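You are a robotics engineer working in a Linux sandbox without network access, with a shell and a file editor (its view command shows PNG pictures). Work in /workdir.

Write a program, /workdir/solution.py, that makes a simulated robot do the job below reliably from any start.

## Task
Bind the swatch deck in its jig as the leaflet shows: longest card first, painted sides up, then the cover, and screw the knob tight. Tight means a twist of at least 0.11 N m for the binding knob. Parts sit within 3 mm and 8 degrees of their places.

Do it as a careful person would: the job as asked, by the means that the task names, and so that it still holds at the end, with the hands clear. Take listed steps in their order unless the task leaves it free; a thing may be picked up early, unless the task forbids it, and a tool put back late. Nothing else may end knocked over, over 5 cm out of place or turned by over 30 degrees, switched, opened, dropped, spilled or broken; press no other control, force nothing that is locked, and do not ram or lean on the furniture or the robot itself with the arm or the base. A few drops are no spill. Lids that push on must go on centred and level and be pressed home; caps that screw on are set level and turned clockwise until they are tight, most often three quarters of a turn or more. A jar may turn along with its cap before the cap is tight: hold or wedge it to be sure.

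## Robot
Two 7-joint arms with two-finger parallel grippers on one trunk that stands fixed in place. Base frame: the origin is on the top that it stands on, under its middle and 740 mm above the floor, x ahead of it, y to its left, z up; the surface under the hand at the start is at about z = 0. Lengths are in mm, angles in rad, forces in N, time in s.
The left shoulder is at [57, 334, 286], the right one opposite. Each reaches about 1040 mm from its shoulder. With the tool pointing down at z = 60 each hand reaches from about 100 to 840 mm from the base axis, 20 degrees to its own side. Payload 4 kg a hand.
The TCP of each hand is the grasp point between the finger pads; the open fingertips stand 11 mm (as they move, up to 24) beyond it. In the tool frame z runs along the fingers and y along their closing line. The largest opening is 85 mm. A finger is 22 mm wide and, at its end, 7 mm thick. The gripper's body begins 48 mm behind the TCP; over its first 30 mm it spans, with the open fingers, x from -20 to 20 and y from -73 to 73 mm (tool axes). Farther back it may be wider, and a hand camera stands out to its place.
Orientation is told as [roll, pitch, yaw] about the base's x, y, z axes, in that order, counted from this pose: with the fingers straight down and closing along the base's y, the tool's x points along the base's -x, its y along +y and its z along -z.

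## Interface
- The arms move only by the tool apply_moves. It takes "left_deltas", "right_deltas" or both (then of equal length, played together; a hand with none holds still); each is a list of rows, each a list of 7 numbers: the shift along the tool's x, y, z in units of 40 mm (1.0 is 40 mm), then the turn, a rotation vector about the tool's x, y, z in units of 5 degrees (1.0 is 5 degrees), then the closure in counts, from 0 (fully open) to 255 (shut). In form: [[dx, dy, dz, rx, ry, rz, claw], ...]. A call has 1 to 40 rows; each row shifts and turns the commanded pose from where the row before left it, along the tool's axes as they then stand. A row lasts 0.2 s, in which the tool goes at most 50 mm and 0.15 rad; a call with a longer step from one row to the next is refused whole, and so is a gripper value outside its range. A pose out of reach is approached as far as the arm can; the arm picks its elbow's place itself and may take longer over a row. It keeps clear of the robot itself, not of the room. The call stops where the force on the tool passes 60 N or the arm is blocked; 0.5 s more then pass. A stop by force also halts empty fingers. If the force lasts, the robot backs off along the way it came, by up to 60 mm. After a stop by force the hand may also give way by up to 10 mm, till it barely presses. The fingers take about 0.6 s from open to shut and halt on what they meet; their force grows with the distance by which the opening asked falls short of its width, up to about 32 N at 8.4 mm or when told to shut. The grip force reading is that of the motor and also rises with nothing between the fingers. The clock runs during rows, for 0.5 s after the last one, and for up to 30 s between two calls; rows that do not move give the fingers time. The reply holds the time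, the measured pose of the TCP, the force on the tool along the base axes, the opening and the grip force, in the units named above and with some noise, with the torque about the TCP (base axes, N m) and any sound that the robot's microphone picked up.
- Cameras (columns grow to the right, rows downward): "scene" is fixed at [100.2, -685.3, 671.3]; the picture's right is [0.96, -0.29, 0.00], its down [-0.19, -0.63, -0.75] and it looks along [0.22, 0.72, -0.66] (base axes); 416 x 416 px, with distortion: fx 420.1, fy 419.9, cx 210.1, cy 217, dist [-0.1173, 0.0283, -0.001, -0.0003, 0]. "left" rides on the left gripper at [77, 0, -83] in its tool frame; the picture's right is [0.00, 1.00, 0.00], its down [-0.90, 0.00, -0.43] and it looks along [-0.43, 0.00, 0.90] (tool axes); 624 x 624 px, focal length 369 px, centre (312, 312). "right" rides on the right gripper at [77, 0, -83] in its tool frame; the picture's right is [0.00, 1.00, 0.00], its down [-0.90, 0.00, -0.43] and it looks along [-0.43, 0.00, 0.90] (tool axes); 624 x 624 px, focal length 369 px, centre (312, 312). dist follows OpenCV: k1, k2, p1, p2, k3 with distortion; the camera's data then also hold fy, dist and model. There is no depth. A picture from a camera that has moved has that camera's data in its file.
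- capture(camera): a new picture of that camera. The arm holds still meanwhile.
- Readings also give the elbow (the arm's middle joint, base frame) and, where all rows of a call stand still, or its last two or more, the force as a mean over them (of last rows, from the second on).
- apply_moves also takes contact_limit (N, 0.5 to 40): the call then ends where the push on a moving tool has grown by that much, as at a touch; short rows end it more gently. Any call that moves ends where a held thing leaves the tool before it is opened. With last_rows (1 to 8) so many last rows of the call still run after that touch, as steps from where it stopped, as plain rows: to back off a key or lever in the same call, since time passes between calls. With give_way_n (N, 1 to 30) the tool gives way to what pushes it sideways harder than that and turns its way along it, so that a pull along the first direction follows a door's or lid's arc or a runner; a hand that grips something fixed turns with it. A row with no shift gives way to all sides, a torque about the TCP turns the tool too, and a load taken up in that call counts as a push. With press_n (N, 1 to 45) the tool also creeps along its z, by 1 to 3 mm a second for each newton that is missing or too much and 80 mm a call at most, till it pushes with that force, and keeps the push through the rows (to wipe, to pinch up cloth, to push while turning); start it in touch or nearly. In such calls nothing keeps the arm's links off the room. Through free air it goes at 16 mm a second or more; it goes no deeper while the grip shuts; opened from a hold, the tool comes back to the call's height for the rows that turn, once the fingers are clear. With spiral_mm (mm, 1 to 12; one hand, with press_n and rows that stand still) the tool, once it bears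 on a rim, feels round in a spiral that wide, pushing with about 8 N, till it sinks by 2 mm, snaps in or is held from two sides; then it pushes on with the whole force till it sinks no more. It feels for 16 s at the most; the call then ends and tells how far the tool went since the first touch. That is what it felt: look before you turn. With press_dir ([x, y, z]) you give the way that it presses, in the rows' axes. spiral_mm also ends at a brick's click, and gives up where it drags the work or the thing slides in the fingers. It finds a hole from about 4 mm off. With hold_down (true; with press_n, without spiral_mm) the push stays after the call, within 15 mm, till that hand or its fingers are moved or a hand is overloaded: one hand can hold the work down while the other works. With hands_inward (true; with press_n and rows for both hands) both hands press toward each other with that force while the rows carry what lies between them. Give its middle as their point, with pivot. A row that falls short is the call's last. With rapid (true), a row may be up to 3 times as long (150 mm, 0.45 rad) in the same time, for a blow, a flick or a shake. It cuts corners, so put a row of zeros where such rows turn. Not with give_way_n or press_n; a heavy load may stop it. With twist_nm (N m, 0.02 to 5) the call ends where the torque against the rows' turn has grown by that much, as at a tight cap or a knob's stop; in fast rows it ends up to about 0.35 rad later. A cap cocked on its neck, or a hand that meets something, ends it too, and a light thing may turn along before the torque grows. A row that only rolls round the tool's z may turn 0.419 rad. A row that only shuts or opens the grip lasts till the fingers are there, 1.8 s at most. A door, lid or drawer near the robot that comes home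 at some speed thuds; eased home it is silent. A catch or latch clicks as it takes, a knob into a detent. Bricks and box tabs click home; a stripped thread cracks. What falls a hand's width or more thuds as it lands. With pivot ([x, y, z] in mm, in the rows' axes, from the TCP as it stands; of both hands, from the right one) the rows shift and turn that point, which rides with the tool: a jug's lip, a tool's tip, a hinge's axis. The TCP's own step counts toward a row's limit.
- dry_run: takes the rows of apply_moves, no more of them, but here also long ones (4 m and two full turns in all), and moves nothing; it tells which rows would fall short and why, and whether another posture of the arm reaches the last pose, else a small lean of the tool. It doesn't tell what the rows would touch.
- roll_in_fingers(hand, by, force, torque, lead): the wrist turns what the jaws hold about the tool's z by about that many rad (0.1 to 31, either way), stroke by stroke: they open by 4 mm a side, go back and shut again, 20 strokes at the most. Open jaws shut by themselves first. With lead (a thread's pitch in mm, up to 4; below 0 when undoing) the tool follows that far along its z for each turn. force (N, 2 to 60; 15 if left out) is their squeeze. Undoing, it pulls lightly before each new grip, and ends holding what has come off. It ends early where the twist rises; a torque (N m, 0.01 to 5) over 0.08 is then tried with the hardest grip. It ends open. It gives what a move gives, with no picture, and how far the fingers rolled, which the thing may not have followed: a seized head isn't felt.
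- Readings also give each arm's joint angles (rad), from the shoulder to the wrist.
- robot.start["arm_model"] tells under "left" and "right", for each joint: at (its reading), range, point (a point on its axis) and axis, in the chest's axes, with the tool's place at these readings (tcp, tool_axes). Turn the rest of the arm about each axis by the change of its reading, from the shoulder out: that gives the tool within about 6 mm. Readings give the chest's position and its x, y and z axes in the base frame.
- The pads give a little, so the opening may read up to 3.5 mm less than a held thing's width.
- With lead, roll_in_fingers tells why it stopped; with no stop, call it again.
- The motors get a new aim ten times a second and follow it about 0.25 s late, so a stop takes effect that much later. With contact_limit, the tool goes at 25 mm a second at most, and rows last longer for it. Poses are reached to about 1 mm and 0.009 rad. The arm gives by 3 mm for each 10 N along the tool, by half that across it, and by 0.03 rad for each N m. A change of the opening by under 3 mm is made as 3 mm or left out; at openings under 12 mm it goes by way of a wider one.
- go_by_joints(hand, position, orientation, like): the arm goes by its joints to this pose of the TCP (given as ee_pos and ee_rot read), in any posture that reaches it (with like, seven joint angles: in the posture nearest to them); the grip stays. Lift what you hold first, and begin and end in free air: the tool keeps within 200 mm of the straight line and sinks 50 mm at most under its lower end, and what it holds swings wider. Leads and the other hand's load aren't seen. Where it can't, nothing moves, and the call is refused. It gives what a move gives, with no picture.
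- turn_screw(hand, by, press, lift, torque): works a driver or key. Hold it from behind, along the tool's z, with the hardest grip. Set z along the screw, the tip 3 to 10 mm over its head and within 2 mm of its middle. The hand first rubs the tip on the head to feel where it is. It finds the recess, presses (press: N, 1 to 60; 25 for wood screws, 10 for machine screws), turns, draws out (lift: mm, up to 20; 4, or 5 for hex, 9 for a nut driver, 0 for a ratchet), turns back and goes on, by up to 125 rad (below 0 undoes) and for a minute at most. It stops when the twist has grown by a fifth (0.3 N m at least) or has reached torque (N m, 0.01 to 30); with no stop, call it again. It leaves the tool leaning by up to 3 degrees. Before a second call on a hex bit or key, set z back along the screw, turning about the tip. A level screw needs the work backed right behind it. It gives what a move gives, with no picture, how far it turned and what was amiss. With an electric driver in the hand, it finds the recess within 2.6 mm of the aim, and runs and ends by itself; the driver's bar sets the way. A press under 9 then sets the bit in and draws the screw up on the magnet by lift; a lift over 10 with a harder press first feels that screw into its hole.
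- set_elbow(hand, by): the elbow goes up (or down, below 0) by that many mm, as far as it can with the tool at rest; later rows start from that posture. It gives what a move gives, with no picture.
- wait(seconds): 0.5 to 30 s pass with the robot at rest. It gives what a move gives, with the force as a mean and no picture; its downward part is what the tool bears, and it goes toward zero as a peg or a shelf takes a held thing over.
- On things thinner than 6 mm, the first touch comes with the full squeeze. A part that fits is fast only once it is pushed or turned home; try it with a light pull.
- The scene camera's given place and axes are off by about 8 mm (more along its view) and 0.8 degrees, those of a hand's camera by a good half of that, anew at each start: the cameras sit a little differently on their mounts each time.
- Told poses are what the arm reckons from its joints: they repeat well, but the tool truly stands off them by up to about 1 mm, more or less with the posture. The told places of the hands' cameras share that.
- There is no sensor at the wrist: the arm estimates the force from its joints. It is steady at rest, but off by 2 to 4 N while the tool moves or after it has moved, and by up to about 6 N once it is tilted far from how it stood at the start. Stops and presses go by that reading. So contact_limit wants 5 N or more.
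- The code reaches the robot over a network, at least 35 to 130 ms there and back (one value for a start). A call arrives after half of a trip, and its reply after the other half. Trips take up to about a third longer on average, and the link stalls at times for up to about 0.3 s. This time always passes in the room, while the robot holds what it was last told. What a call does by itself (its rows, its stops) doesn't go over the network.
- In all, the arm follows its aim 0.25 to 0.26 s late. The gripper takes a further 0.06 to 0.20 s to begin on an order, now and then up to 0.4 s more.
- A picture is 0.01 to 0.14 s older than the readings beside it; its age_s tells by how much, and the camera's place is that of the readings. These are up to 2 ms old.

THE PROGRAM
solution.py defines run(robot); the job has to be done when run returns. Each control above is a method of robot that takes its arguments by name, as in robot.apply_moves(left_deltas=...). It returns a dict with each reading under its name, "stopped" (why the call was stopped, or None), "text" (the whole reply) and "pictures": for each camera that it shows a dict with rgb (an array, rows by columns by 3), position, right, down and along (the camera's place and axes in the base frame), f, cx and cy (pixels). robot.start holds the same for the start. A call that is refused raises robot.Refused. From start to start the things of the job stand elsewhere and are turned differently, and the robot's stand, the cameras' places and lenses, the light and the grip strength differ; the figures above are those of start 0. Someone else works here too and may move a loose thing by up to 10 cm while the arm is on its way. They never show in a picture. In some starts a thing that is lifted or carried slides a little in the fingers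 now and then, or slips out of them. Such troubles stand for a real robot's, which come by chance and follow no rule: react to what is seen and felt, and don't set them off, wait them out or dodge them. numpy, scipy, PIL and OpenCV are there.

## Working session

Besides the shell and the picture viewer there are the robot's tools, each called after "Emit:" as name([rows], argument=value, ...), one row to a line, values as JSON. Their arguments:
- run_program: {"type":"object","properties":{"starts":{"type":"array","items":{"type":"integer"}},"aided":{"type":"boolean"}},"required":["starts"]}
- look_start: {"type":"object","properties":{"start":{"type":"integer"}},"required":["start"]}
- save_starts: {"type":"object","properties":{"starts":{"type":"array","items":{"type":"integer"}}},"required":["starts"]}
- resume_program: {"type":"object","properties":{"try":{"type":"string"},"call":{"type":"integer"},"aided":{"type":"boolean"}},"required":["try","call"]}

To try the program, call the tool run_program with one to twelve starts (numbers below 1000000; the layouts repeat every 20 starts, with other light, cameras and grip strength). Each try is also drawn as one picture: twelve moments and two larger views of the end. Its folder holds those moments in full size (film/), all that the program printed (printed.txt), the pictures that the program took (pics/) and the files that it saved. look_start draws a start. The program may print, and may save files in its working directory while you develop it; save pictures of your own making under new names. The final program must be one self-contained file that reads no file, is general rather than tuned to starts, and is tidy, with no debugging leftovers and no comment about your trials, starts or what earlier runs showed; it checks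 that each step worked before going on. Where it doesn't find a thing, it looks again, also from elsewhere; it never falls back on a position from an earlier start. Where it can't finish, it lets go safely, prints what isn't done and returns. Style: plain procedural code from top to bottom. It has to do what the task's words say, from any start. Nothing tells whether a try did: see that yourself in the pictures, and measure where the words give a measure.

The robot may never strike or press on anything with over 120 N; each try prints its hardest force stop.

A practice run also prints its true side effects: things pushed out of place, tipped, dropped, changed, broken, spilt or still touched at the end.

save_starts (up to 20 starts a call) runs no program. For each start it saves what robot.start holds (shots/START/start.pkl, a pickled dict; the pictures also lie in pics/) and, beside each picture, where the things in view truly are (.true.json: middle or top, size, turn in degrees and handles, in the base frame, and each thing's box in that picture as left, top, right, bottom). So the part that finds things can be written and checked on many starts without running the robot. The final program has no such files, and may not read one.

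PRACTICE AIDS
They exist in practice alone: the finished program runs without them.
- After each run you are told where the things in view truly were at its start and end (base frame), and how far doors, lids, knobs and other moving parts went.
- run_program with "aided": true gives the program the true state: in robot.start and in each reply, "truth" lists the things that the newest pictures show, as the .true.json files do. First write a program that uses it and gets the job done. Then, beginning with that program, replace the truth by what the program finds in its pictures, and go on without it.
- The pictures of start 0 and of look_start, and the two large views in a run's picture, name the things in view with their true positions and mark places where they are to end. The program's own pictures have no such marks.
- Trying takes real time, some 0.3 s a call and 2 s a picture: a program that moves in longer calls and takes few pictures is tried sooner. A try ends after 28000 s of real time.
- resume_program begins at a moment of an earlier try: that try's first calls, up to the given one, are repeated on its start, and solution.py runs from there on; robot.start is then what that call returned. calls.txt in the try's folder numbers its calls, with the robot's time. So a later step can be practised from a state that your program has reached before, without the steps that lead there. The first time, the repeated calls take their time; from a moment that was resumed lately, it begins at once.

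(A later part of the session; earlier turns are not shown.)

```bash
cd /workdir && sed -n 1,420p main.py
```

```text
"""Bind the swatch deck with the right hand: cards from long to short, the cover, then the knob.

Lengths are in mm and angles in rad. A pose is a 4 x 4 matrix in the base frame. The frame of a
flat part has its origin in the middle of the hole on the printed face, x toward the head end and
z out of that face. The jig's frame has its origin under the post at z = 0, with the same x.
"""
import cv2
import numpy as np
from scipy import ndimage
from scipy.optimize import least_squares
from scipy.spatial.transform import Rotation

# The kit: sizes, heights over the table, and the twist asked of the knob.
WIDTH = 36.0
HOLE_FROM_HEAD = 12.0
HOLE_RADIUS = 3.1
CARDS = [dict(name=f"{n} mm card", length=n, thick=2.0, tone="white") for n in range(170, 73, -8)]
COVER = dict(name="cover", length=64, thick=3.0, tone="navy")
BACK = dict(name="deck back", length=178, thick=3.0, tone="navy")
BOARD_Z, RISER_Z, BACK_Z, SHOULDER_Z, POST_Z = 6.0, 14.0, 21.0, 49.4, 56.0
POST_RADIUS = 2.5
DECK_MIDDLE, LEAFLET_X, PAST_RISERS = -44.0, 90.0, -208.0
KNOB_WIDTH, KNOB_HEIGHT, THREAD_PITCH = 22.0, 17.0, 0.8
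GROOVE_RADIUS, RIM_RADIUS = 8.62, 10.9
TIGHT_NM, LEAST_TURNS = 0.18, 4

# The robot: the hand's geometry, and how it travels and looks (viewpoints are in the jig's frame).
FINGERS_DOWN = np.diag([-1.0, 1.0, -1.0, 1.0])
CAMERA_IN_TOOL = np.array([[0, -0.9, -0.43, 77], [1, 0, 0, 0], [0, -0.43, 0.9, -83], [0, 0, 0, 1]])
CAMERA_LEAN = 0.44
TIP = 23.0
KNOB_GRASP = np.array([[-1, 0, 0, 0], [0, 1, 0, 0], [0, 0, -1, TIP - 12], [0, 0, 0, 1]])
HALF_FINGER = 11.0
LEANS = np.radians([0, 8, 14, 20, 28])
TRAVEL_Z = 95.0
MIDDLE_YAW = -1.45
VIEWPOINTS = ([(-5, -150), (-5, 110)], [(-70, -250), (-70, 0), (-70, 200)], [(-5, -250), (-5, -20), (-5, 200)])
WORK_POSTURE = [0.0, 0.33, -0.66, 1.45, 0.2, 1.43, 2.49]


class NotDone(Exception):
    """A step could not be finished."""


# DEV-BEGIN
import pickle, time
DEV = dict(log=None, pics=[], truth={})
np.set_printoptions(precision=2, suppress=True, linewidth=250)


def note(*a):
    if DEV["log"] is None:
        DEV["log"] = open("log.txt", "w")
    print(*a, file=DEV["log"], flush=True)


def mark(hand, bench, tag):
    note("=====", tag, "t", hand["reading"]["time"])
    DEV["tag"] = tag
    DEV.setdefault("states", {})[tag] = pickle.dumps((hand["mount"], bench, hand["reading"]["time"]))
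    pickle.dump(DEV["states"], open("states.pkl", "wb"))


def fmt(T):
    return f"{T[:3, 3]} rpy {Rotation.from_matrix(T[:3, :3]).as_euler('xyz', degrees=True)}"


INJECT = 0.0
RNG = np.random.default_rng()


def inject(hand, part, target):
    name = part["name"] if part else "knob"
    if part is None or name in DEV.setdefault("dropped", set()) or RNG.random() >= INJECT or not holds(hand, WIDTH if part else KNOB_WIDTH):
        return
    DEV["dropped"].add(name)
    rows = rows_through(hand["aim"], route(hand, target), hand["claw"], 40)
    rows = rows_through(hand["aim"], route(hand, target)[1:], hand["claw"], 40)
    k = int(RNG.integers(0, len(rows)))
    f = RNG.random()
    rows = rows[:k] + [[v * f for v in rows[k][:6]] + rows[k][6:]] + [r[:6] + [claw_for(46 if part else 32)] for r in (rows[k + 1:k + 3] or [[0] * 7])]
    hand["robot"].apply_moves(right_deltas=rows)
    hand["robot"].wait(seconds=0.5)
    set_fingers(hand, 0)
    hand["aim"] = tool_pose(hand["reading"])
    note("DROP at", hand["aim"][:3, 3])


def truth(part):
    for t in DEV["truth"].values():
        if "size" in t and t["size"][1] == (part["length"] if part else 22):
            return f"TRUE {t['centre']} yaw {t.get('yaw')} tilt {t.get('tilt')} z {t.get('foot_top_z')}"
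    return ""
# DEV-END


# Poses

def nudges(steps):
    """Poses from rows of shift and rotation vector."""
    steps = np.asarray(steps, float)
    poses = np.tile(np.eye(4), steps.shape[:-1] + (1, 1))
    poses[..., :3, :3] = Rotation.from_rotvec(steps[..., 3:]).as_matrix()
    poses[..., :3, 3] = steps[..., :3]
    return poses


def shift(x=0.0, y=0.0, z=0.0):
    return nudges([x, y, z, 0, 0, 0])


def turn(yaw=0.0, lean=0.0):
    return nudges([0, 0, 0, 0, 0, yaw]) @ nudges([0, 0, 0, 0, lean, 0])


def carry(poses, points):
    """Points given in the frame of each pose, in the frame that holds the poses."""
    return points @ np.swapaxes(poses[..., :3, :3], -1, -2) + poses[..., None, :3, 3]


def yaw_of(pose, near=0.0):
    """The heading of a pose, from its y axis, within half a turn of a given one."""
    return (np.arctan2(-pose[0, 1], pose[1, 1]) - near + np.pi) % (2 * np.pi) + near - np.pi


def place_of(pose):
    return shift(*pose[:3, 3])


def middle_of(part):
    return shift(HOLE_FROM_HEAD - part["length"] / 2)


def tilt_of(pose):
    return np.arccos(np.clip(pose[2, 2], -1, 1))


def apart(a, b):
    return np.linalg.norm(a[:2, 3] - b[:2, 3])


def about_middle(part, nudge):
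    """A change of a part's pose that is given about its middle."""
    return middle_of(part) @ nudge @ np.linalg.inv(middle_of(part))


def grid(*axes):
    return np.stack(np.meshgrid(*axes, indexing="ij"), axis=-1).reshape(-1, len(axes))


# Pictures

def make_view(picture, mount):
    """A picture with its camera's corrected pose, and the tones in which the parts stand out."""
    told = shift(*picture["position"])
    axes = np.column_stack([picture[key] for key in ("right", "down", "along")])
    told[:3, :3] = Rotation.from_matrix(axes).as_matrix()
    rgb = cv2.GaussianBlur(np.asarray(picture["rgb"], np.float32), (0, 0), 0.6)
    red, blue = rgb[..., 0], rgb[..., 2]
    lines = 1 - ((rgb + 30) / (cv2.morphologyEx(rgb, cv2.MORPH_CLOSE, ring(0, 3)) + 30)).min(axis=2)
    return dict(told=told, pose=told @ mount, f=picture["f"],
                centre=np.array([picture["cx"], picture["cy"]]) - 0.5,
                rgb=rgb, white=rgb.min(axis=2), grey=rgb.mean(axis=2), lines=lines,
                navy=200 * (blue - red) / (blue + red + 20))


def project(view, points):
    local = (points - view["pose"][:3, 3]) @ view["pose"][:3, :3]
    return view["centre"] + view["f"] * local[..., :2] / np.maximum(local[..., 2:], 1)


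def on_plane(view, pixel, z):
    ray = view["pose"][:3, :3] @ np.append((pixel - view["centre"]) / view["f"], 1)
    eye = view["pose"][:3, 3]
    return eye + ray * (z - eye[2]) / ray[2]


def sample(view, tone, points):
    """The picture's values at a table of points in space."""
    pixels = project(view, points).astype(np.float32)
    return cv2.remap(view[tone], pixels, None, cv2.INTER_LINEAR, borderMode=cv2.BORDER_REPLICATE)


def top_view(view, tone, z, yaw=0.0, pitch=1):
    """The plane at height z at one pixel for `pitch` millimetres, its points, and which of them are in view."""
    x, y = np.mgrid[-300:300:pitch, -300:300:pitch]
    points = carry(shift(*on_plane(view, view["centre"] - [0, 60], z)) @ turn(yaw), np.stack([x, y, 0 * x], axis=-1))
    seen = (np.abs(project(view, points) - view["centre"]) < view["centre"] - 2).all(axis=-1)
    return sample(view, tone, points), points, seen


def ring(inner, outer):
    n = int(outer)
    radius = np.hypot(*np.mgrid[-n:n + 1, -n:n + 1])
    return ((radius >= inner) & (radius <= outer)).astype(np.uint8)


def spokes(count):
    angles = np.linspace(0, 2 * np.pi, count, endpoint=False)
    return np.column_stack([np.cos(angles), np.sin(angles), 0 * angles])


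def peaks(score, points, least, count):
    """The points at the highest local peaks of a score."""
    top = (score == cv2.dilate(score, ring(0, 8))) & (score > least)
    return points[top][np.argsort(-score[top])][:count]


def fit_disc(view, tone, centre, radius, reach):
    """Centre and radius of a dark level disc, and the share of its rim that agrees."""
    ways = spokes(48)
    terms = np.column_stack([ways[:, :2], np.ones(len(ways))])
    radii = radius + np.linspace(-reach, reach, 61)
    for _ in range(3):
        profiles = sample(view, tone, centre + ways[:, None] * radii[:, None])
        slopes = ndimage.gaussian_filter1d(profiles, 3, axis=1, order=1, mode="nearest")
        rim = radii[slopes.argmax(axis=1)]
        weights = np.ones(len(rim))
        for _ in range(8):
            answer = np.linalg.lstsq(terms * weights[:, None], rim * weights, rcond=None)[0]
            weights = 1 / np.hypot(1, (terms @ answer - rim) / (0.05 * radius))
        centre = centre + [answer[0], answer[1], 0]
    return centre, answer[2], np.mean(weights > 0.5)


def find_holes(view, tone, z):
    """The centres of the punched holes in faces of this tone that lie at this height."""
    flat, points, seen = top_view(view, tone, z)
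    depth = cv2.erode(cv2.blur(flat, (3, 3)), ring(5.5, 7)) - cv2.blur(flat, (3, 3))
    discs = [fit_disc(view, tone, point, HOLE_RADIUS, 2.0) for point in peaks(depth * seen, points, 15, 30)]
    return [centre for centre, radius, share in discs if share > 0.5 and 2.0 < radius < 3.8]


def fit_mount(views):
    """How the camera sits off its told pose: the cards' holes must agree between all views."""
    z = RISER_Z + 1.5
    sightings = [(view, project(view, hole)) for view in views for hole in find_holes(view, "white", z)]
    if len(sightings) < 15:
        return None

    def spots(step):
        mount = nudges(step)
        return np.array([on_plane(dict(view, pose=view["told"] @ mount), pixel, z)[:2] for view, pixel in sightings])

    def scatter(step):
        found = spots(step)
        return np.concatenate([(found - mean @ found).ravel(), step / [50, 50, 50, 0.1, 0.1, 0.1]])

    step = np.zeros(6)
    for gap in (25, 4, 1.5):
        found = spots(step)
        same = np.linalg.norm(found[:, None] - found, axis=-1) < gap
        mean = same / same.sum(axis=1, keepdims=True)
        step = least_squares(scatter, step, x_scale=[1, 1, 1, 0.003, 0.003, 0.003], loss="soft_l1", f_scale=0.3).x
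    note("mount", step[:3], step[3:] * 1000, "rms", scatter(step)[:-6].std().round(2), "n", np.sum(same.sum(axis=1) > 2))  # DEV
    return nudges(step) if np.sum(same.sum(axis=1) > 2) >= 15 else None


def outline(part):
    """Points round a part's face (two sides, head, tail, hole) and their outward normals."""
    tail = HOLE_FROM_HEAD - part["length"]
    along, across = np.linspace(tail + 2, HOLE_FROM_HEAD - 2, 30), np.linspace(2 - WIDTH / 2, WIDTH / 2 - 2, 16)
    rows = np.array([(x, side * WIDTH / 2, 0, 0, side, 0) for side in (-1, 1) for x in along]
                    + [(x, y, 0, np.sign(x), 0, 0) for x in (HOLE_FROM_HEAD, tail) for y in across]
                    + [(*HOLE_RADIUS * way, *-way) for way in spokes(12)])
    return rows[:, :3], rows[:, 3:]


def contrasts(view, part, poses):
    """How clearly each of the outline's five stretches shows at each pose, from -1 to 1."""
    points, normals = outline(part)
    inside = sample(view, part["tone"], carry(poses, points - 0.8 * normals))
    outside = sample(view, part["tone"], carry(poses, points + 1.5 * normals))
    stretches = np.split(np.tanh((inside - outside) / 20), [30, 60, 76, 92], axis=1)
    return np.column_stack([stretch.mean(axis=1) for stretch in stretches])


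def best_pose(view, part, poses):
    """The one of these poses at which the part's outline shows best, and its score."""
    stretches = contrasts(view, part, poses)
    scores = 0.6 * stretches.mean(axis=1) + 0.4 * stretches[:, :4].min(axis=1)
    return poses[scores.argmax()], scores.max()


def search_pose(view, part, pose, spread):
    """The best match near a pose, by trials about the part's middle that close in round by round."""
    random = np.random.default_rng(0)
    for shrink in (1.0, 0.6, 0.3, 0.15):
        steps = np.vstack([np.zeros(6), random.normal(size=(1500, 6)) * spread * shrink])
        pose, score = best_pose(view, part, pose @ about_middle(part, nudges(steps)))
    return pose, score


def rim_pixels(view, part, pose, reach):
    """For each outline point, the pixel of the first clear edge going outward, and whether there is one."""
    points, normals = outline(part)
    offsets = np.arange(-reach - 0.6, reach + 0.65, 0.1)
    probes = points[:, None] + normals[:, None] * offsets[:, None]
    on_hole = np.linalg.norm(points, axis=1, keepdims=True) < 2 * HOLE_RADIUS
    smear = (np.cross([0, 0, 1], normals) * np.where(on_hole, 0.2, 0.8))[:, None]
    tone = "white" if part["tone"] == "white" else "grey"
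    profiles = np.mean([sample(view, tone, carry(pose, probes + k * smear)) for k in (-1, 0, 1)], axis=0)
    slopes = -10 * ndimage.gaussian_filter1d(profiles, 2, axis=1, order=1)[:, 6:-6]
    if part["tone"] == "navy":
        # A dark part is darker than what lies behind it, but lighter than its own side wall.
        sight = carry(np.linalg.inv(pose), view["pose"][None, :3, 3]) - points
        slopes[np.sum(sight * normals, axis=1) < 0.25 * sight[:, 2]] *= -1
    inner = slopes[:, 1:-1]
    clear = inner > np.maximum(8, 0.4 * slopes.max(axis=1, keepdims=True))
    edges = clear & (inner > slopes[:, :-2]) & (inner >= slopes[:, 2:])
    rim = points + normals * offsets[7 + edges.argmax(axis=1), None]
    return project(view, carry(pose, rim)), edges.any(axis=1)


def fit_outline(view, part, pose, spread, pads_at=np.inf):
    """The pose that fits the edges best, and the share of them that agree. The pads hide some."""
    points, normals = outline(part)
    shown = (np.abs(points[:, 0] - pads_at) > HALF_FINGER + 2) | (normals[:, 1] == 0)

    def misfit(step):
        gaps = np.sum((project(view, carry(pose @ nudges(step), points)) - pixels) * across, axis=1)
        return np.concatenate([gaps[found & shown], 0.5 * step / spread])

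    step = np.zeros(6)
    for reach in (2.6, 1.5, 1.0):
        now = pose @ nudges(step)
        pixels, found = rim_pixels(view, part, now, reach)
        along = project(view, carry(now, points + np.cross([0, 0, 1], normals))) - project(view, carry(now, points))
        across = along[:, ::-1] * [1, -1] / np.linalg.norm(along, axis=1, keepdims=True)
        step = least_squares(misfit, step, x_scale=spread, loss="cauchy", f_scale=0.6).x
    return pose @ nudges(step), np.sum(np.abs(misfit(step)[:-6]) < 0.8) / shown.sum()


def find_flat_parts(view, parts):
    """Part, pose and score of all that lie level on risers, told apart by their length."""
    found = []
    for tone, thick in {(part["tone"], part["thick"]) for part in parts}:
        for hole in find_holes(view, tone, RISER_Z + thick):
            poses = shift(*hole) @ nudges(grid([0], [0], [0], [0], [0], np.radians(np.arange(0, 360, 1.5))))
            rough = poses[contrasts(view, dict(COVER, tone=tone), poses)[:, :3].mean(axis=1).argmax()]
            near = [-0.6, 0, 0.6]
            poses = rough @ nudges(grid(near, near, [0], [0], [0], np.radians(np.arange(-2.4, 2.5, 0.4))))
            fits = [(part, *best_pose(view, part, poses)) for part in parts if part["tone"] == tone]
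            found.append(max(fits, key=lambda fit: fit[2]))
    return [fit for fit in found if fit[2] > 0.75]


def face_at(view, part, pose):
    """The colours where the part's face would be at this pose, at one pixel a millimetre."""
    x, y = np.mgrid[HOLE_FROM_HEAD - part["length"]:HOLE_FROM_HEAD, -WIDTH / 2:WIDTH / 2] + 0.5
    return sample(view, "rgb", carry(pose, np.stack([x, y, 0 * x], axis=-1)))


def find_face(view, part, z):
    """The level pose at this height that looks most like the part's face, and how well it matches."""
    face = cv2.resize(part["face"], None, fx=0.5, fy=0.5, interpolation=cv2.INTER_AREA)
    from_corner = shift(part["length"] - HOLE_FROM_HEAD - 1, WIDTH / 2 - 1)
    fits = []
    for yaw in np.radians(np.arange(0, 360, 5)):
        flat, points, _ = top_view(view, "rgb", z, yaw, pitch=2)
        _, match, _, (column, row) = cv2.minMaxLoc(cv2.matchTemplate(flat, face, cv2.TM_CCORR_NORMED))
        fits.append((shift(*points[row, column]) @ turn(yaw) @ from_corner, match))
    return max(fits, key=lambda fit: fit[1])


def detail_of(face, blur):
    """The pattern of a face at one scale, whatever the light on it."""
    fine, coarse = (cv2.GaussianBlur(np.log(face + 30), (0, 0), size) for size in (blur, 3 * blur))
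    detail = (fine - coarse)[::round(blur), ::round(blur)].ravel()
    return detail / (detail.std() + 0.001)


def fit_face(views, part, pose):
    """The pose near this one at which the face matches all views best, and their correlation there."""
    def moved(step):
        return pose @ about_middle(part, nudges((step - 1) * [10, 10, 15, 0.3, 0.2, 0.2]))

    def misfit(step):
        gaps = [detail_of(face_at(view, part, moved(step)), blur) - wanted for view in views]
        return np.concatenate(gaps + [2 * (step - 1)])

    step = np.ones(6)
    for blur in (3, 1.5, 0.8):
        wanted = detail_of(part["face"], blur)
        step = least_squares(misfit, step, diff_step=0.02, loss="cauchy", max_nfev=12).x
    return moved(step), 1 - np.mean(misfit(step)[:-6] ** 2) / 2


def find_back(view):
    """The pose of the empty deck back: a navy strip of its size, with the post near one end."""
    flat, points, seen = top_view(view, "navy", BACK_Z)
    for level in (10, 0, 20, -10, 30):
        labels, _ = ndimage.label(ndimage.binary_opening((flat > level) & seen, iterations=2))
        for label in np.flatnonzero(np.bincount(labels.ravel())[1:] > 4000) + 1:
            middle, size, angle = cv2.minAreaRect(points[labels == label][:, :2].astype(np.float32))
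            if abs(max(size) - BACK["length"]) < 14 and abs(min(size) - WIDTH) < 7:
                yaw = np.radians(angle + 90 * (size[0] < size[1]))
                ends = [shift(*middle, BACK_Z) @ turn(yaw + half) @ shift(max(size) / 2 - HOLE_FROM_HEAD)
                        for half in (0, np.pi)]
                return min(ends, key=lambda end: sample(view, "navy", end[:3, 3] + 2 * spokes(8)[None]).min())
    return None


def find_discs(view, z):
    """Likely places of the knob's top near this height: plain discs of its size."""
    flat, points, seen = top_view(view, "rgb", z)
    steps = []
    for way in spokes(24)[:, :2]:
        inner, rim, outer = (np.roll(flat, np.round((RIM_RADIUS + out) * way).astype(int), axis=(0, 1))
                             for out in (-6, -1.4, 1.6))
        steps.append(np.abs(outer - rim).sum(axis=2) - np.abs(rim - inner).sum(axis=2))
    return peaks(np.tanh(np.sort(steps, axis=0)[2:12] / 40).mean(axis=0) * seen, points, 0.2, 30)


def fit_knob_top(view, pose, spread):
    """The pose of the knob's top that fits its groove and its rim best, and the share of them that agrees."""
    ways = spokes(60)
    circles = ways * np.array([GROOVE_RADIUS, RIM_RADIUS])[:, None, None]

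    def misfit(step):
```

```bash
cd /workdir && sed -n 420,820p main.py
```

```text
    def misfit(step):
        gaps = np.sum((project(view, carry(pose @ nudges(step), circles)) - pixels) * across, axis=-1)
        return np.concatenate([(gaps * [[1], [0.4]])[found], 0.5 * step / spread])

    step = np.zeros(6)
    for reach in (1.5, 1.0, 0.8):
        offsets = ways[:, None] * np.linspace(-reach, reach, 41)[:, None]
        probes = carry(pose @ nudges(step), circles[:, :, None] + offsets)
        groove = ndimage.gaussian_filter1d(sample(view, "lines", probes[0]), 2, axis=1)
        slopes = ndimage.gaussian_filter1d(sample(view, "rgb", probes[1]), 2, axis=1, order=1, mode="nearest")
        signs = np.array([20 * groove, 0.8 * np.abs(slopes).sum(axis=2) / reach])
        pixels = project(view, np.take_along_axis(probes, signs.argmax(axis=2)[..., None, None], axis=2)[:, :, 0])
        found = signs.max(axis=2) > 1
        across = project(view, probes[:, :, -1]) - project(view, probes[:, :, 0])
        across /= np.linalg.norm(across, axis=-1, keepdims=True)
        step = least_squares(misfit, step, x_scale=spread, loss="cauchy", f_scale=0.4).x
    return pose @ nudges(step), np.sum(np.abs(misfit(step)[:-6]) < 0.5) / found.size


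def find_knob_top(view, z, play, wanted, least):
    """The pose of the knob's top near this height at a wanted spot, tilted by about `play`, or None."""
    best, best_share = None, least
    for spot in filter(wanted, find_discs(view, z)):
        pose, share = fit_knob_top(view, shift(*spot), np.array([3, 3, 3, play, play, 0.01]))
        marks = sample(view, "lines", carry(pose, spokes(16)[:, None] * np.linspace(1, 6.5, 4)[:, None])).mean()
        if share > 0.5: note("disc", fmt(pose), "share %.2f marks %.3f" % (share, marks), truth(None))  # DEV
        if share > best_share and marks < 0.045 and abs(pose[2, 3] - z) < 10:
            best, best_share = pose, share
    return best


# The hand

def tool_pose(reading, side="right"):
    pose = shift(*reading[side + "_ee_pos"])
    pose[:3, :3] = Rotation.from_euler("xyz", reading[side + "_ee_rot"]).as_matrix()
    return pose @ FINGERS_DOWN


def rows_through(start, poses, claw, step):
    """Rows for apply_moves that go straight from pose to pose, by at most `step` each."""
    rows = []
    for end in poses:
        spin = Rotation.from_matrix(start[:3, :3].T @ end[:3, :3]).as_rotvec()
        way = start[:3, :3].T @ (end[:3, 3] - start[:3, 3])
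        count = int(np.ceil(max(np.linalg.norm(way) / step, np.linalg.norm(spin) / 0.13, 1)))
        for i in range(count):
            part_way = Rotation.from_rotvec(-spin * i / count).apply(way) / count
            rows.append([*map(float, part_way / 40), *map(float, np.degrees(spin) / count / 5), claw])
        start = end
    return rows


def move(hand, *poses, step=40, **limits):
    """Goes through the poses and tells whether the tool got to the last one."""
    rows = rows_through(hand["aim"], poses, hand["claw"], step)
    for first in range(0, len(rows), 40):
        hand["reading"] = hand["robot"].apply_moves(right_deltas=rows[first:first + 40], **limits)
        if hand["reading"]["stopped"]:
            break
    if not hand["reading"]["stopped"] and np.linalg.norm(hand["reading"]["right_ee_pos"] - poses[-1][:3, 3]) > 2:
        hand["reading"] = hand["robot"].wait(seconds=0.5)
        note("settle", np.linalg.norm(hand["reading"]["right_ee_pos"] - poses[-1][:3, 3]).round(1))  # DEV
    tool = tool_pose(hand["reading"])
    error = np.linalg.inv(poses[-1]) @ tool
    error = np.concatenate([error[:3, 3], Rotation.from_matrix(error[:3, :3]).as_rotvec()])
    there = not hand["reading"]["stopped"] and np.linalg.norm(error[:3]) < 4 and np.linalg.norm(error[3:]) < 0.04
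    # Rows count from the commanded pose, which no reading tells: follow it, corrected a little each time.
    hand["aim"] = poses[-1] @ nudges(0.2 * error) if there else tool
    if not there: note("   MOVE", fmt(poses[-1] @ FINGERS_DOWN), "err", error[:3], error[3:] * 1000, hand["reading"]["right_wrist_force"], hand["reading"]["stopped"])  # DEV
    return there


def lower(hand, pose, step=3):
    """Goes straight down to a pose, and stops at a touch."""
    return move(hand, pose, step=step, contact_limit=8)


def route(hand, pose):
    """The way to a pose: up to travelling height, across with the wrist turning within its range, down."""
    start, end = (shift(z=max(0, TRAVEL_Z - p[2, 3])) @ p for p in (hand["aim"], pose))
    swing = yaw_of(end, MIDDLE_YAW) - yaw_of(start, MIDDLE_YAW + hand["reading"]["right_joint angles"][6])
    way = [start]
    if abs(swing) > 2:
        way.append(place_of((start + end) / 2) @ turn(swing / 2) @ np.linalg.inv(place_of(start)) @ start)
    return way + [end, pose]


def reachable(hand, *poses):
    rows = rows_through(hand["aim"], poses, hand["claw"], 150)
    return len(rows) <= 40 and "fall short" not in hand["robot"].dry_run(right_deltas=rows)["text"]


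def travel(hand, pose):
    return move(hand, *route(hand, pose))


def rise(hand):
    return move(hand, shift(z=max(0, TRAVEL_Z - hand["aim"][2, 3])) @ hand["aim"])


def claw_for(opening):
    return 255 * max(0, 1 - opening / 85)


def tip_reach(opening):
    """How far the fingertips stand beyond the TCP; they swing on an arc."""
    return np.sqrt(57 ** 2 - (opening / 2 - 5.5) ** 2) - 32.7


def set_fingers(hand, opening):
    hand["claw"] = claw_for(opening)
    hand["reading"] = hand["robot"].apply_moves(right_deltas=[[0, 0, 0, 0, 0, 0, hand["claw"]]])


def holds(hand, width):
    return abs(hand["reading"]["right_gripper_width"] - width) < 3


def lay_down(hand, pose):
    """Lowers what the hand holds to a pose of the tool, or till it touches, and lets go."""
    if travel(hand, shift(z=20) @ pose):
        lower(hand, pose)
    set_fingers(hand, hand["reading"]["right_gripper_width"] + 10)
    rise(hand)


def look(hand):
    hand["reading"] = hand["robot"].wait(seconds=0.5)
    reply = hand["robot"].capture(camera="right")  # DEV
    DEV["truth"].update({t["name"]: t for t in reply.get("truth", [])})  # DEV
    DEV["pics"].append(dict(cam="right", tag=DEV.get("tag"), pic={k: v for k, v in reply["pictures"]["right"].items() if k != "rgb"}, mount=hand["mount"], tool=tool_pose(hand["reading"]), truth=dict(DEV["truth"])))  # DEV
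    pickle.dump(DEV["pics"], open("log.pkl", "wb")); note("  pic", len(DEV["pics"]) - 1, "t", hand["reading"]["time"])  # DEV
    return make_view(reply["pictures"]["right"], hand["mount"])  # DEV
    return make_view(hand["robot"].capture(camera="right")["pictures"]["right"], hand["mount"])


def look_from(hand, eye, lean=CAMERA_LEAN):
    """A picture with the camera at this pose's place; at the usual lean it looks straight down."""
    camera = (CAMERA_IN_TOOL @ hand["mount"])[:3, 3]
    travel(hand, eye @ turn(lean=lean) @ FINGERS_DOWN @ shift(*-camera))
    return look(hand)


def look_over(hand, jig, spots):
    """Wide views of the board from over these spots, with the open fingers out of the way."""
    hand["claw"] = claw_for(85)
    return [look_from(hand, jig @ shift(x, y, 320), lean=0.35) for x, y in spots]


# Getting ready

def make_room(hand):
    """Parks the left hand, and brings the right arm into a posture that reaches the whole board."""
    robot = hand["robot"]
    parked = shift(400, 450, 320) @ FINGERS_DOWN
    robot.apply_moves(left_deltas=rows_through(tool_pose(robot.start, "left"), [parked], 0, 40))
    reading = robot.go_by_joints(hand="right", position=[374, -40, 272], orientation=[0, CAMERA_LEAN, 0],
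                                 like=WORK_POSTURE)
    hand.update(reading=reading, aim=tool_pose(reading))


def note_parts(parts, views):
    """Notes, for each part that is seen for the first time, its riser, its place on it and its face."""
    sightings = [(*fit, view) for view in views for fit in find_flat_parts(view, parts)]
    for part, pose, _, view in sorted(sightings, key=lambda sighting: -sighting[2]):
        if part["riser"] is None:
            part.update(riser=pose, place=pose, face=face_at(view, part, pose))


def survey(hand, parts):
    """Finds the jig and the parts, and calibrates the camera on the cards; gives the state of the bench."""
    for x, y in ((340, -40), (340, 80), (340, -180), (280, -40)):
        overview = look_from(hand, shift(x, y, 380))
        back = find_back(overview)
        if back is not None:
            break
    else:
        raise NotDone("the deck back was not found")
    jig = shift(z=-BACK_Z) @ back
    views = look_over(hand, jig, VIEWPOINTS[0])
    for x in (-50, -20, -80):
        for yaw in (0, -np.pi / 2, -np.pi):
            travel(hand, jig @ shift(x, 0, 166) @ turn(yaw) @ FINGERS_DOWN)
            views.append(look(hand))
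        mount = fit_mount(views)
        if mount is not None:
            break
    else:
        raise NotDone("too few cards were seen to calibrate the camera")
    hand["mount"] = mount
    for view in [overview] + views:
        view["pose"] = view["told"] @ mount
    back = find_back(overview)
    if back is not None:
        jig = shift(z=-BACK_Z) @ back
    note("jig rough", fmt(jig))  # DEV
    back, _ = search_pose(views[-3], BACK, jig @ shift(z=BACK_Z), np.array([2, 2, 0, 0, 0, 0.015]))
    note("jig fine", fmt(back), _, truth(BACK))  # DEV
    note_parts(parts, [overview] + views[:2])
    note("jig", fmt(back), "found", sum(part["riser"] is not None for part in parts))  # DEV
    return dict(jig=shift(z=-BACK_Z) @ back, parts=parts, top=BACK_Z, top_part=BACK)


def measure_post(hand, bench):
    """Sets the jig's origin on the post, as seen from straight above with the tool upright."""
    for height in (100, 100, 120, 90):
        view = look_from(hand, bench["jig"] @ shift(z=POST_Z + height), lean=0)
        guess = (bench["jig"] @ shift(z=POST_Z - 1))[:3, 3]
        centre, radius, share = fit_disc(view, bench["top_part"]["tone"], guess, POST_RADIUS + 0.5, 2.4)
        note("post", centre, "r %.2f share %.2f" % (radius, share), "eye", view["pose"][:3, 3])  # DEV
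        if share > 0.6 and 1.9 < radius < 3.4:
            bench["jig"][:2, 3] = centre[:2]
            if apart(view["pose"], bench["jig"]) < 2.5:
                return
    raise NotDone("the post was not found")


def clearance(bench, tool, opening):
    """The least gap between the fingers at this pose and the board or what is on it. They may just touch tops."""
    sections = ((0, 11, 7), (6, 11, 8), (12, 11, 9), (25, 11, 13), (40, 14, 25))
    points = carry(tool, np.array([(x * half, side * (opening / 2 + y * thick), tip_reach(opening) - up)
                                   for up, half, thick in sections
                                   for x, y, side in grid([-1, -0.5, 0, 0.5, 1], [0, 0.5, 1], [-1, 1])]))
    boxes = [(bench["jig"], *box) for box in ((-500, 500, 500, BOARD_Z), (-30, 20, 26, BACK_Z),
                                              (-175, 13, 20, bench["top"]), (-23, -17, 24, POST_Z))]
    for part in bench["parts"]:
        tail = HOLE_FROM_HEAD - part["length"]
        if part["riser"] is not None:
            boxes.append((part["riser"], tail + 8, HOLE_FROM_HEAD - 8, 8, RISER_Z))
        if part["place"] is not None:
            boxes.append((part["place"], tail - 1, HOLE_FROM_HEAD + 1, WIDTH / 2 + 1, RISER_Z + part["thick"] + 1))
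    gaps = []
    for pose, rear, front, half, top in boxes:
        x, y, _ = carry(np.linalg.inv(pose), points).T
        gaps.append(np.max([rear - x, x - front, np.abs(y) - half, points[:, 2] + 2 - top], axis=0).min())
    return min(gaps)


# Cards and cover

def finger_pose(lean):
    """The leaning tool's pose over the middle of its fingertips, with their lowest corners at z = 0."""
    return shift(z=HALF_FINGER * np.sin(lean)) @ turn(lean=lean) @ FINGERS_DOWN @ shift(z=-TIP)


def grasp_on(part, lean, depth):
    """The tool's pose in the part's frame for a grip by the long edges: at the middle, but clear of the jig's pins."""
    return shift(-max(part["length"] / 2 - HOLE_FROM_HEAD, 38 + 6 * np.tan(lean)), 0, -depth) @ finger_pose(lean)


def plan_grasp(hand, bench, part, place, asides):
    """The best grasp, shifted along the part by one of `asides`, that the arm reaches with room for the fingers.

    A part with no space under it can only be pinched with the corners of leaning fingertips."""
    for depth, leans in ((10 - part["thick"], LEANS), (5.5, LEANS), (part["thick"] + 1.5, LEANS[3:])):
        for aside in asides:
            for lean in leans:
                grasp = shift(aside) @ grasp_on(part, lean, depth)
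                free = min(clearance(bench, place @ grasp, opening) for opening in (WIDTH, WIDTH + 7)) > 0
                if free and reachable(hand, *route(hand, place @ grasp)):
                    note("grasp depth %.1f aside %.1f lean %.0f" % (depth, aside, np.degrees(lean)))  # DEV
                    return grasp
    return None


def see_lying(view, part, place):
    """The exact pose of a part that is expected to lie level near this place, or None."""
    rough, score = search_pose(view, part, place, np.array([1.5, 1.5, 0, 0, 0, 0.02]))
    pose, share = fit_outline(view, part, rough, np.array([2, 2, 0.05, 0.001, 0.001, 0.03]))
    note("lying", fmt(pose), "score %.2f share %.2f" % (score, share), truth(part))  # DEV
    return pose if score > 0.6 and share > 0.5 else None


def pads_along(held):
    """Where along the held part the pads are."""
    return (np.linalg.inv(held) @ shift(z=TIP - 7))[0, 3]


def headroom(part, held):
    """How far over a surface the held part's underside must stay, for the fingertips to keep clear of it."""
    corners = np.array([(x, y, TIP) for x in (-HALF_FINGER, HALF_FINGER) for y in (-WIDTH / 2, WIDTH / 2)])
    return max(0.3 - carry(np.linalg.inv(held), corners)[:, 2].min() - part["thick"], 1)


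def see_held(hand, part, held):
    """The pose of the held part in the tool's frame, or None if it isn't there."""
    view = look(hand)
    if not holds(hand, WIDTH):
        note("NOT HELD", hand["reading"]["right_gripper_width"], truth(part))  # DEV
        return None
    tool = tool_pose(hand["reading"])
    best, best_share = None, 0.5
    for slack in (0.2, 1, 3):
        spread = np.array([1.5 * slack, 0.6, 2.5 * slack, 0.02, 0.06 * slack, 0.005])
        rough, score = search_pose(view, part, tool @ held, spread)
        pose, share = fit_outline(view, part, rough, np.array([2, 2, 2, 0.05, 0.05, 0.03]), pads_along(held))
        note("held", slack, fmt(pose), "change", fmt(np.linalg.inv(tool @ held) @ pose), "score %.2f share %.2f" % (score, share), truth(part))  # DEV
        if score > 0.6 and share > best_share:
            best, best_share = np.linalg.inv(tool) @ pose, share
            if share > 0.65:
                break
    return best


def settled(part, pose):
    """A measured pose, levelled if it is so low that the part can only lie flat on the board."""
    x, y, z = (pose @ middle_of(part))[:3, 3]
    flat = shift(x, y, BOARD_Z + part["thick"]) @ turn(yaw_of(pose)) @ np.linalg.inv(middle_of(part))
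    return flat if z < flat[2, 3] + 2 else pose


def look_for(hand, bench, part):
    """Looks over the board until the part is found, and measures from two sides how it lies."""
    for spots in VIEWPOINTS:
        views = look_over(hand, bench["jig"], spots)
        note_parts(bench["parts"], views)
        if part["face"] is None:
            continue
        rough, _ = max((find_face(view, part, z) for view in views for z in (12, 40)), key=lambda fit: fit[1])
        x, y, _ = (np.linalg.inv(bench["jig"]) @ rough @ middle_of(part))[:3, 3]
        views = [look_from(hand, bench["jig"] @ shift(min(x + 25, 10), y + side, 220), lean=0.35) for side in (-50, 50)]
        guesses = [find_face(view, part, z)[0] @ about_middle(part, turn(lean=lean))
                   for view in views for z, lean in ((10, 0), (20, 0), (40, -0.2), (50, -0.15))]
        pose, match = max((fit_face(views, part, guess) for guess in guesses), key=lambda fit: fit[1])
        note("LOST found", fmt(rough @ middle_of(part)), "->", fmt(pose @ middle_of(part) @ shift(z=-part["thick"] / 2)), "share %.2f" % match, truth(part))  # DEV
        # The cards look much alike, so the one on top of the stack must match clearly worse.
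        rival = fit_face(views, bench["top_part"], pose)[1] if "face" in bench["top_part"] else 0
        if match > max(0.7, rival + 0.1):
            return settled(part, pose)
    raise NotDone(f"the {part['name']} was not found")


def plan_sweep(hand, bench, part, place):
    """Openings and poses of the tool that bring a leaning part up onto the nearest riser, if that is free, or None.

    One finger stands beyond the riser, while the other comes in against the part's low edge."""
    risers = [other["riser"] for other in bench["parts"] if other["riser"] is not None]
    riser = min(risers, key=lambda riser: abs((np.linalg.inv(riser) @ place @ middle_of(part))[1, 3]))
    for other in (other for other in bench["parts"] if other["place"] is not None):
        along = (np.linalg.inv(place @ middle_of(part)) @ other["place"] @ middle_of(other))[0, 3]
        across = (np.linalg.inv(riser) @ other["place"])[1, 3]
        if abs(along) < (part["length"] + other["length"]) / 2 and abs(across) < WIDTH:
            return None
    for aside in np.array([0, -1, 1, -2, 2, -3, 3]) * part["length"] / 9:
        x, y, _ = (np.linalg.inv(riser) @ place @ middle_of(part) @ shift(aside))[:3, 3]
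        if abs(y) > 35 or np.sign(y) * place[2, 1] > -0.1:
            continue
        for lean in LEANS:
            sweep = [(opening, riser @ shift(x, np.sign(y) * (opening - WIDTH - 3) / 2, BOARD_Z + 0.5 - riser[2, 3])
                      @ finger_pose(lean) @ shift(z=TIP - tip_reach(opening)))
                     for opening in np.arange(WIDTH + abs(y) + 6, WIDTH, -4)]
            opening, start = sweep[0]
            if clearance(bench, start, opening) > 0 and reachable(hand, *route(hand, start)):
                note("SHOVE across %.1f" % y, "tilt %.1f" % np.degrees(tilt_of(place)), "aside %.0f" % aside)  # DEV
                return sweep
    return None


def sweep_onto_riser(hand, sweep):
    """Carries out a planned sweep; the part is to be looked for again afterwards."""
    opening, start = sweep[0]
    hand["claw"] = claw_for(opening)
    if travel(hand, shift(z=25) @ start) and lower(hand, start):
        for opening, pose in sweep[1:]:
            hand["claw"] = claw_for(opening)
            if not move(hand, pose, contact_limit=10):
                break
        move(hand, shift(z=3) @ hand["aim"])
        note("swept", opening, hand["reading"]["right_gripper_width"], hand["reading"]["right_wrist_force"])  # DEV
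        set_fingers(hand, WIDTH - 4 if opening < WIDTH + 5 else opening)
        set_fingers(hand, opening + 6)
    rise(hand)


def plan_push(hand, bench, part, place):
    """First and last pose of the shut fingers that push a part by its head along its lane, or None.

    The push ends with the part's middle past the risers, where the fingers have room on both sides."""
    lying = np.linalg.inv(bench["jig"]) @ place
    x, y, _ = (lying @ shift(HOLE_FROM_HEAD))[:3, 3]
    stroke = (lying @ middle_of(part))[0, 3] - PAST_RISERS
    if stroke < 5:
        return None
    for aside in sorted(np.arange(-14, 15, 2), key=abs):
        start = bench["jig"] @ shift(x + HALF_FINGER + 7, y + aside, BOARD_Z + tip_reach(0)) @ FINGERS_DOWN
        way = [start @ shift(along) for along in np.linspace(0, stroke + 7, 40)]
        if min(clearance(bench, pose, 0) for pose in way) > 0 and reachable(hand, *route(hand, start), way[-1]):
            note("PUSH aside", aside, "head", x, y)  # DEV
            return start, way[-1]
    return None


def push_along_lane(hand, start, end):
    """Feels for the board and skims along it; the pushed part is to be looked for again afterwards."""
    set_fingers(hand, 0)
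    if travel(hand, shift(z=25) @ start) and lower(hand, shift(z=3) @ start):
        move(hand, shift(z=-3) @ start, step=1, contact_limit=5)
        note("touch", hand["reading"]["right_ee_pos"], start[:3, 3], hand["reading"]["right_wrist_force"])  # DEV
        skim = shift(z=hand["reading"]["right_ee_pos"][2] + 0.4 - start[2, 3])
        move(hand, shift(z=2) @ skim @ start, skim @ start)
```

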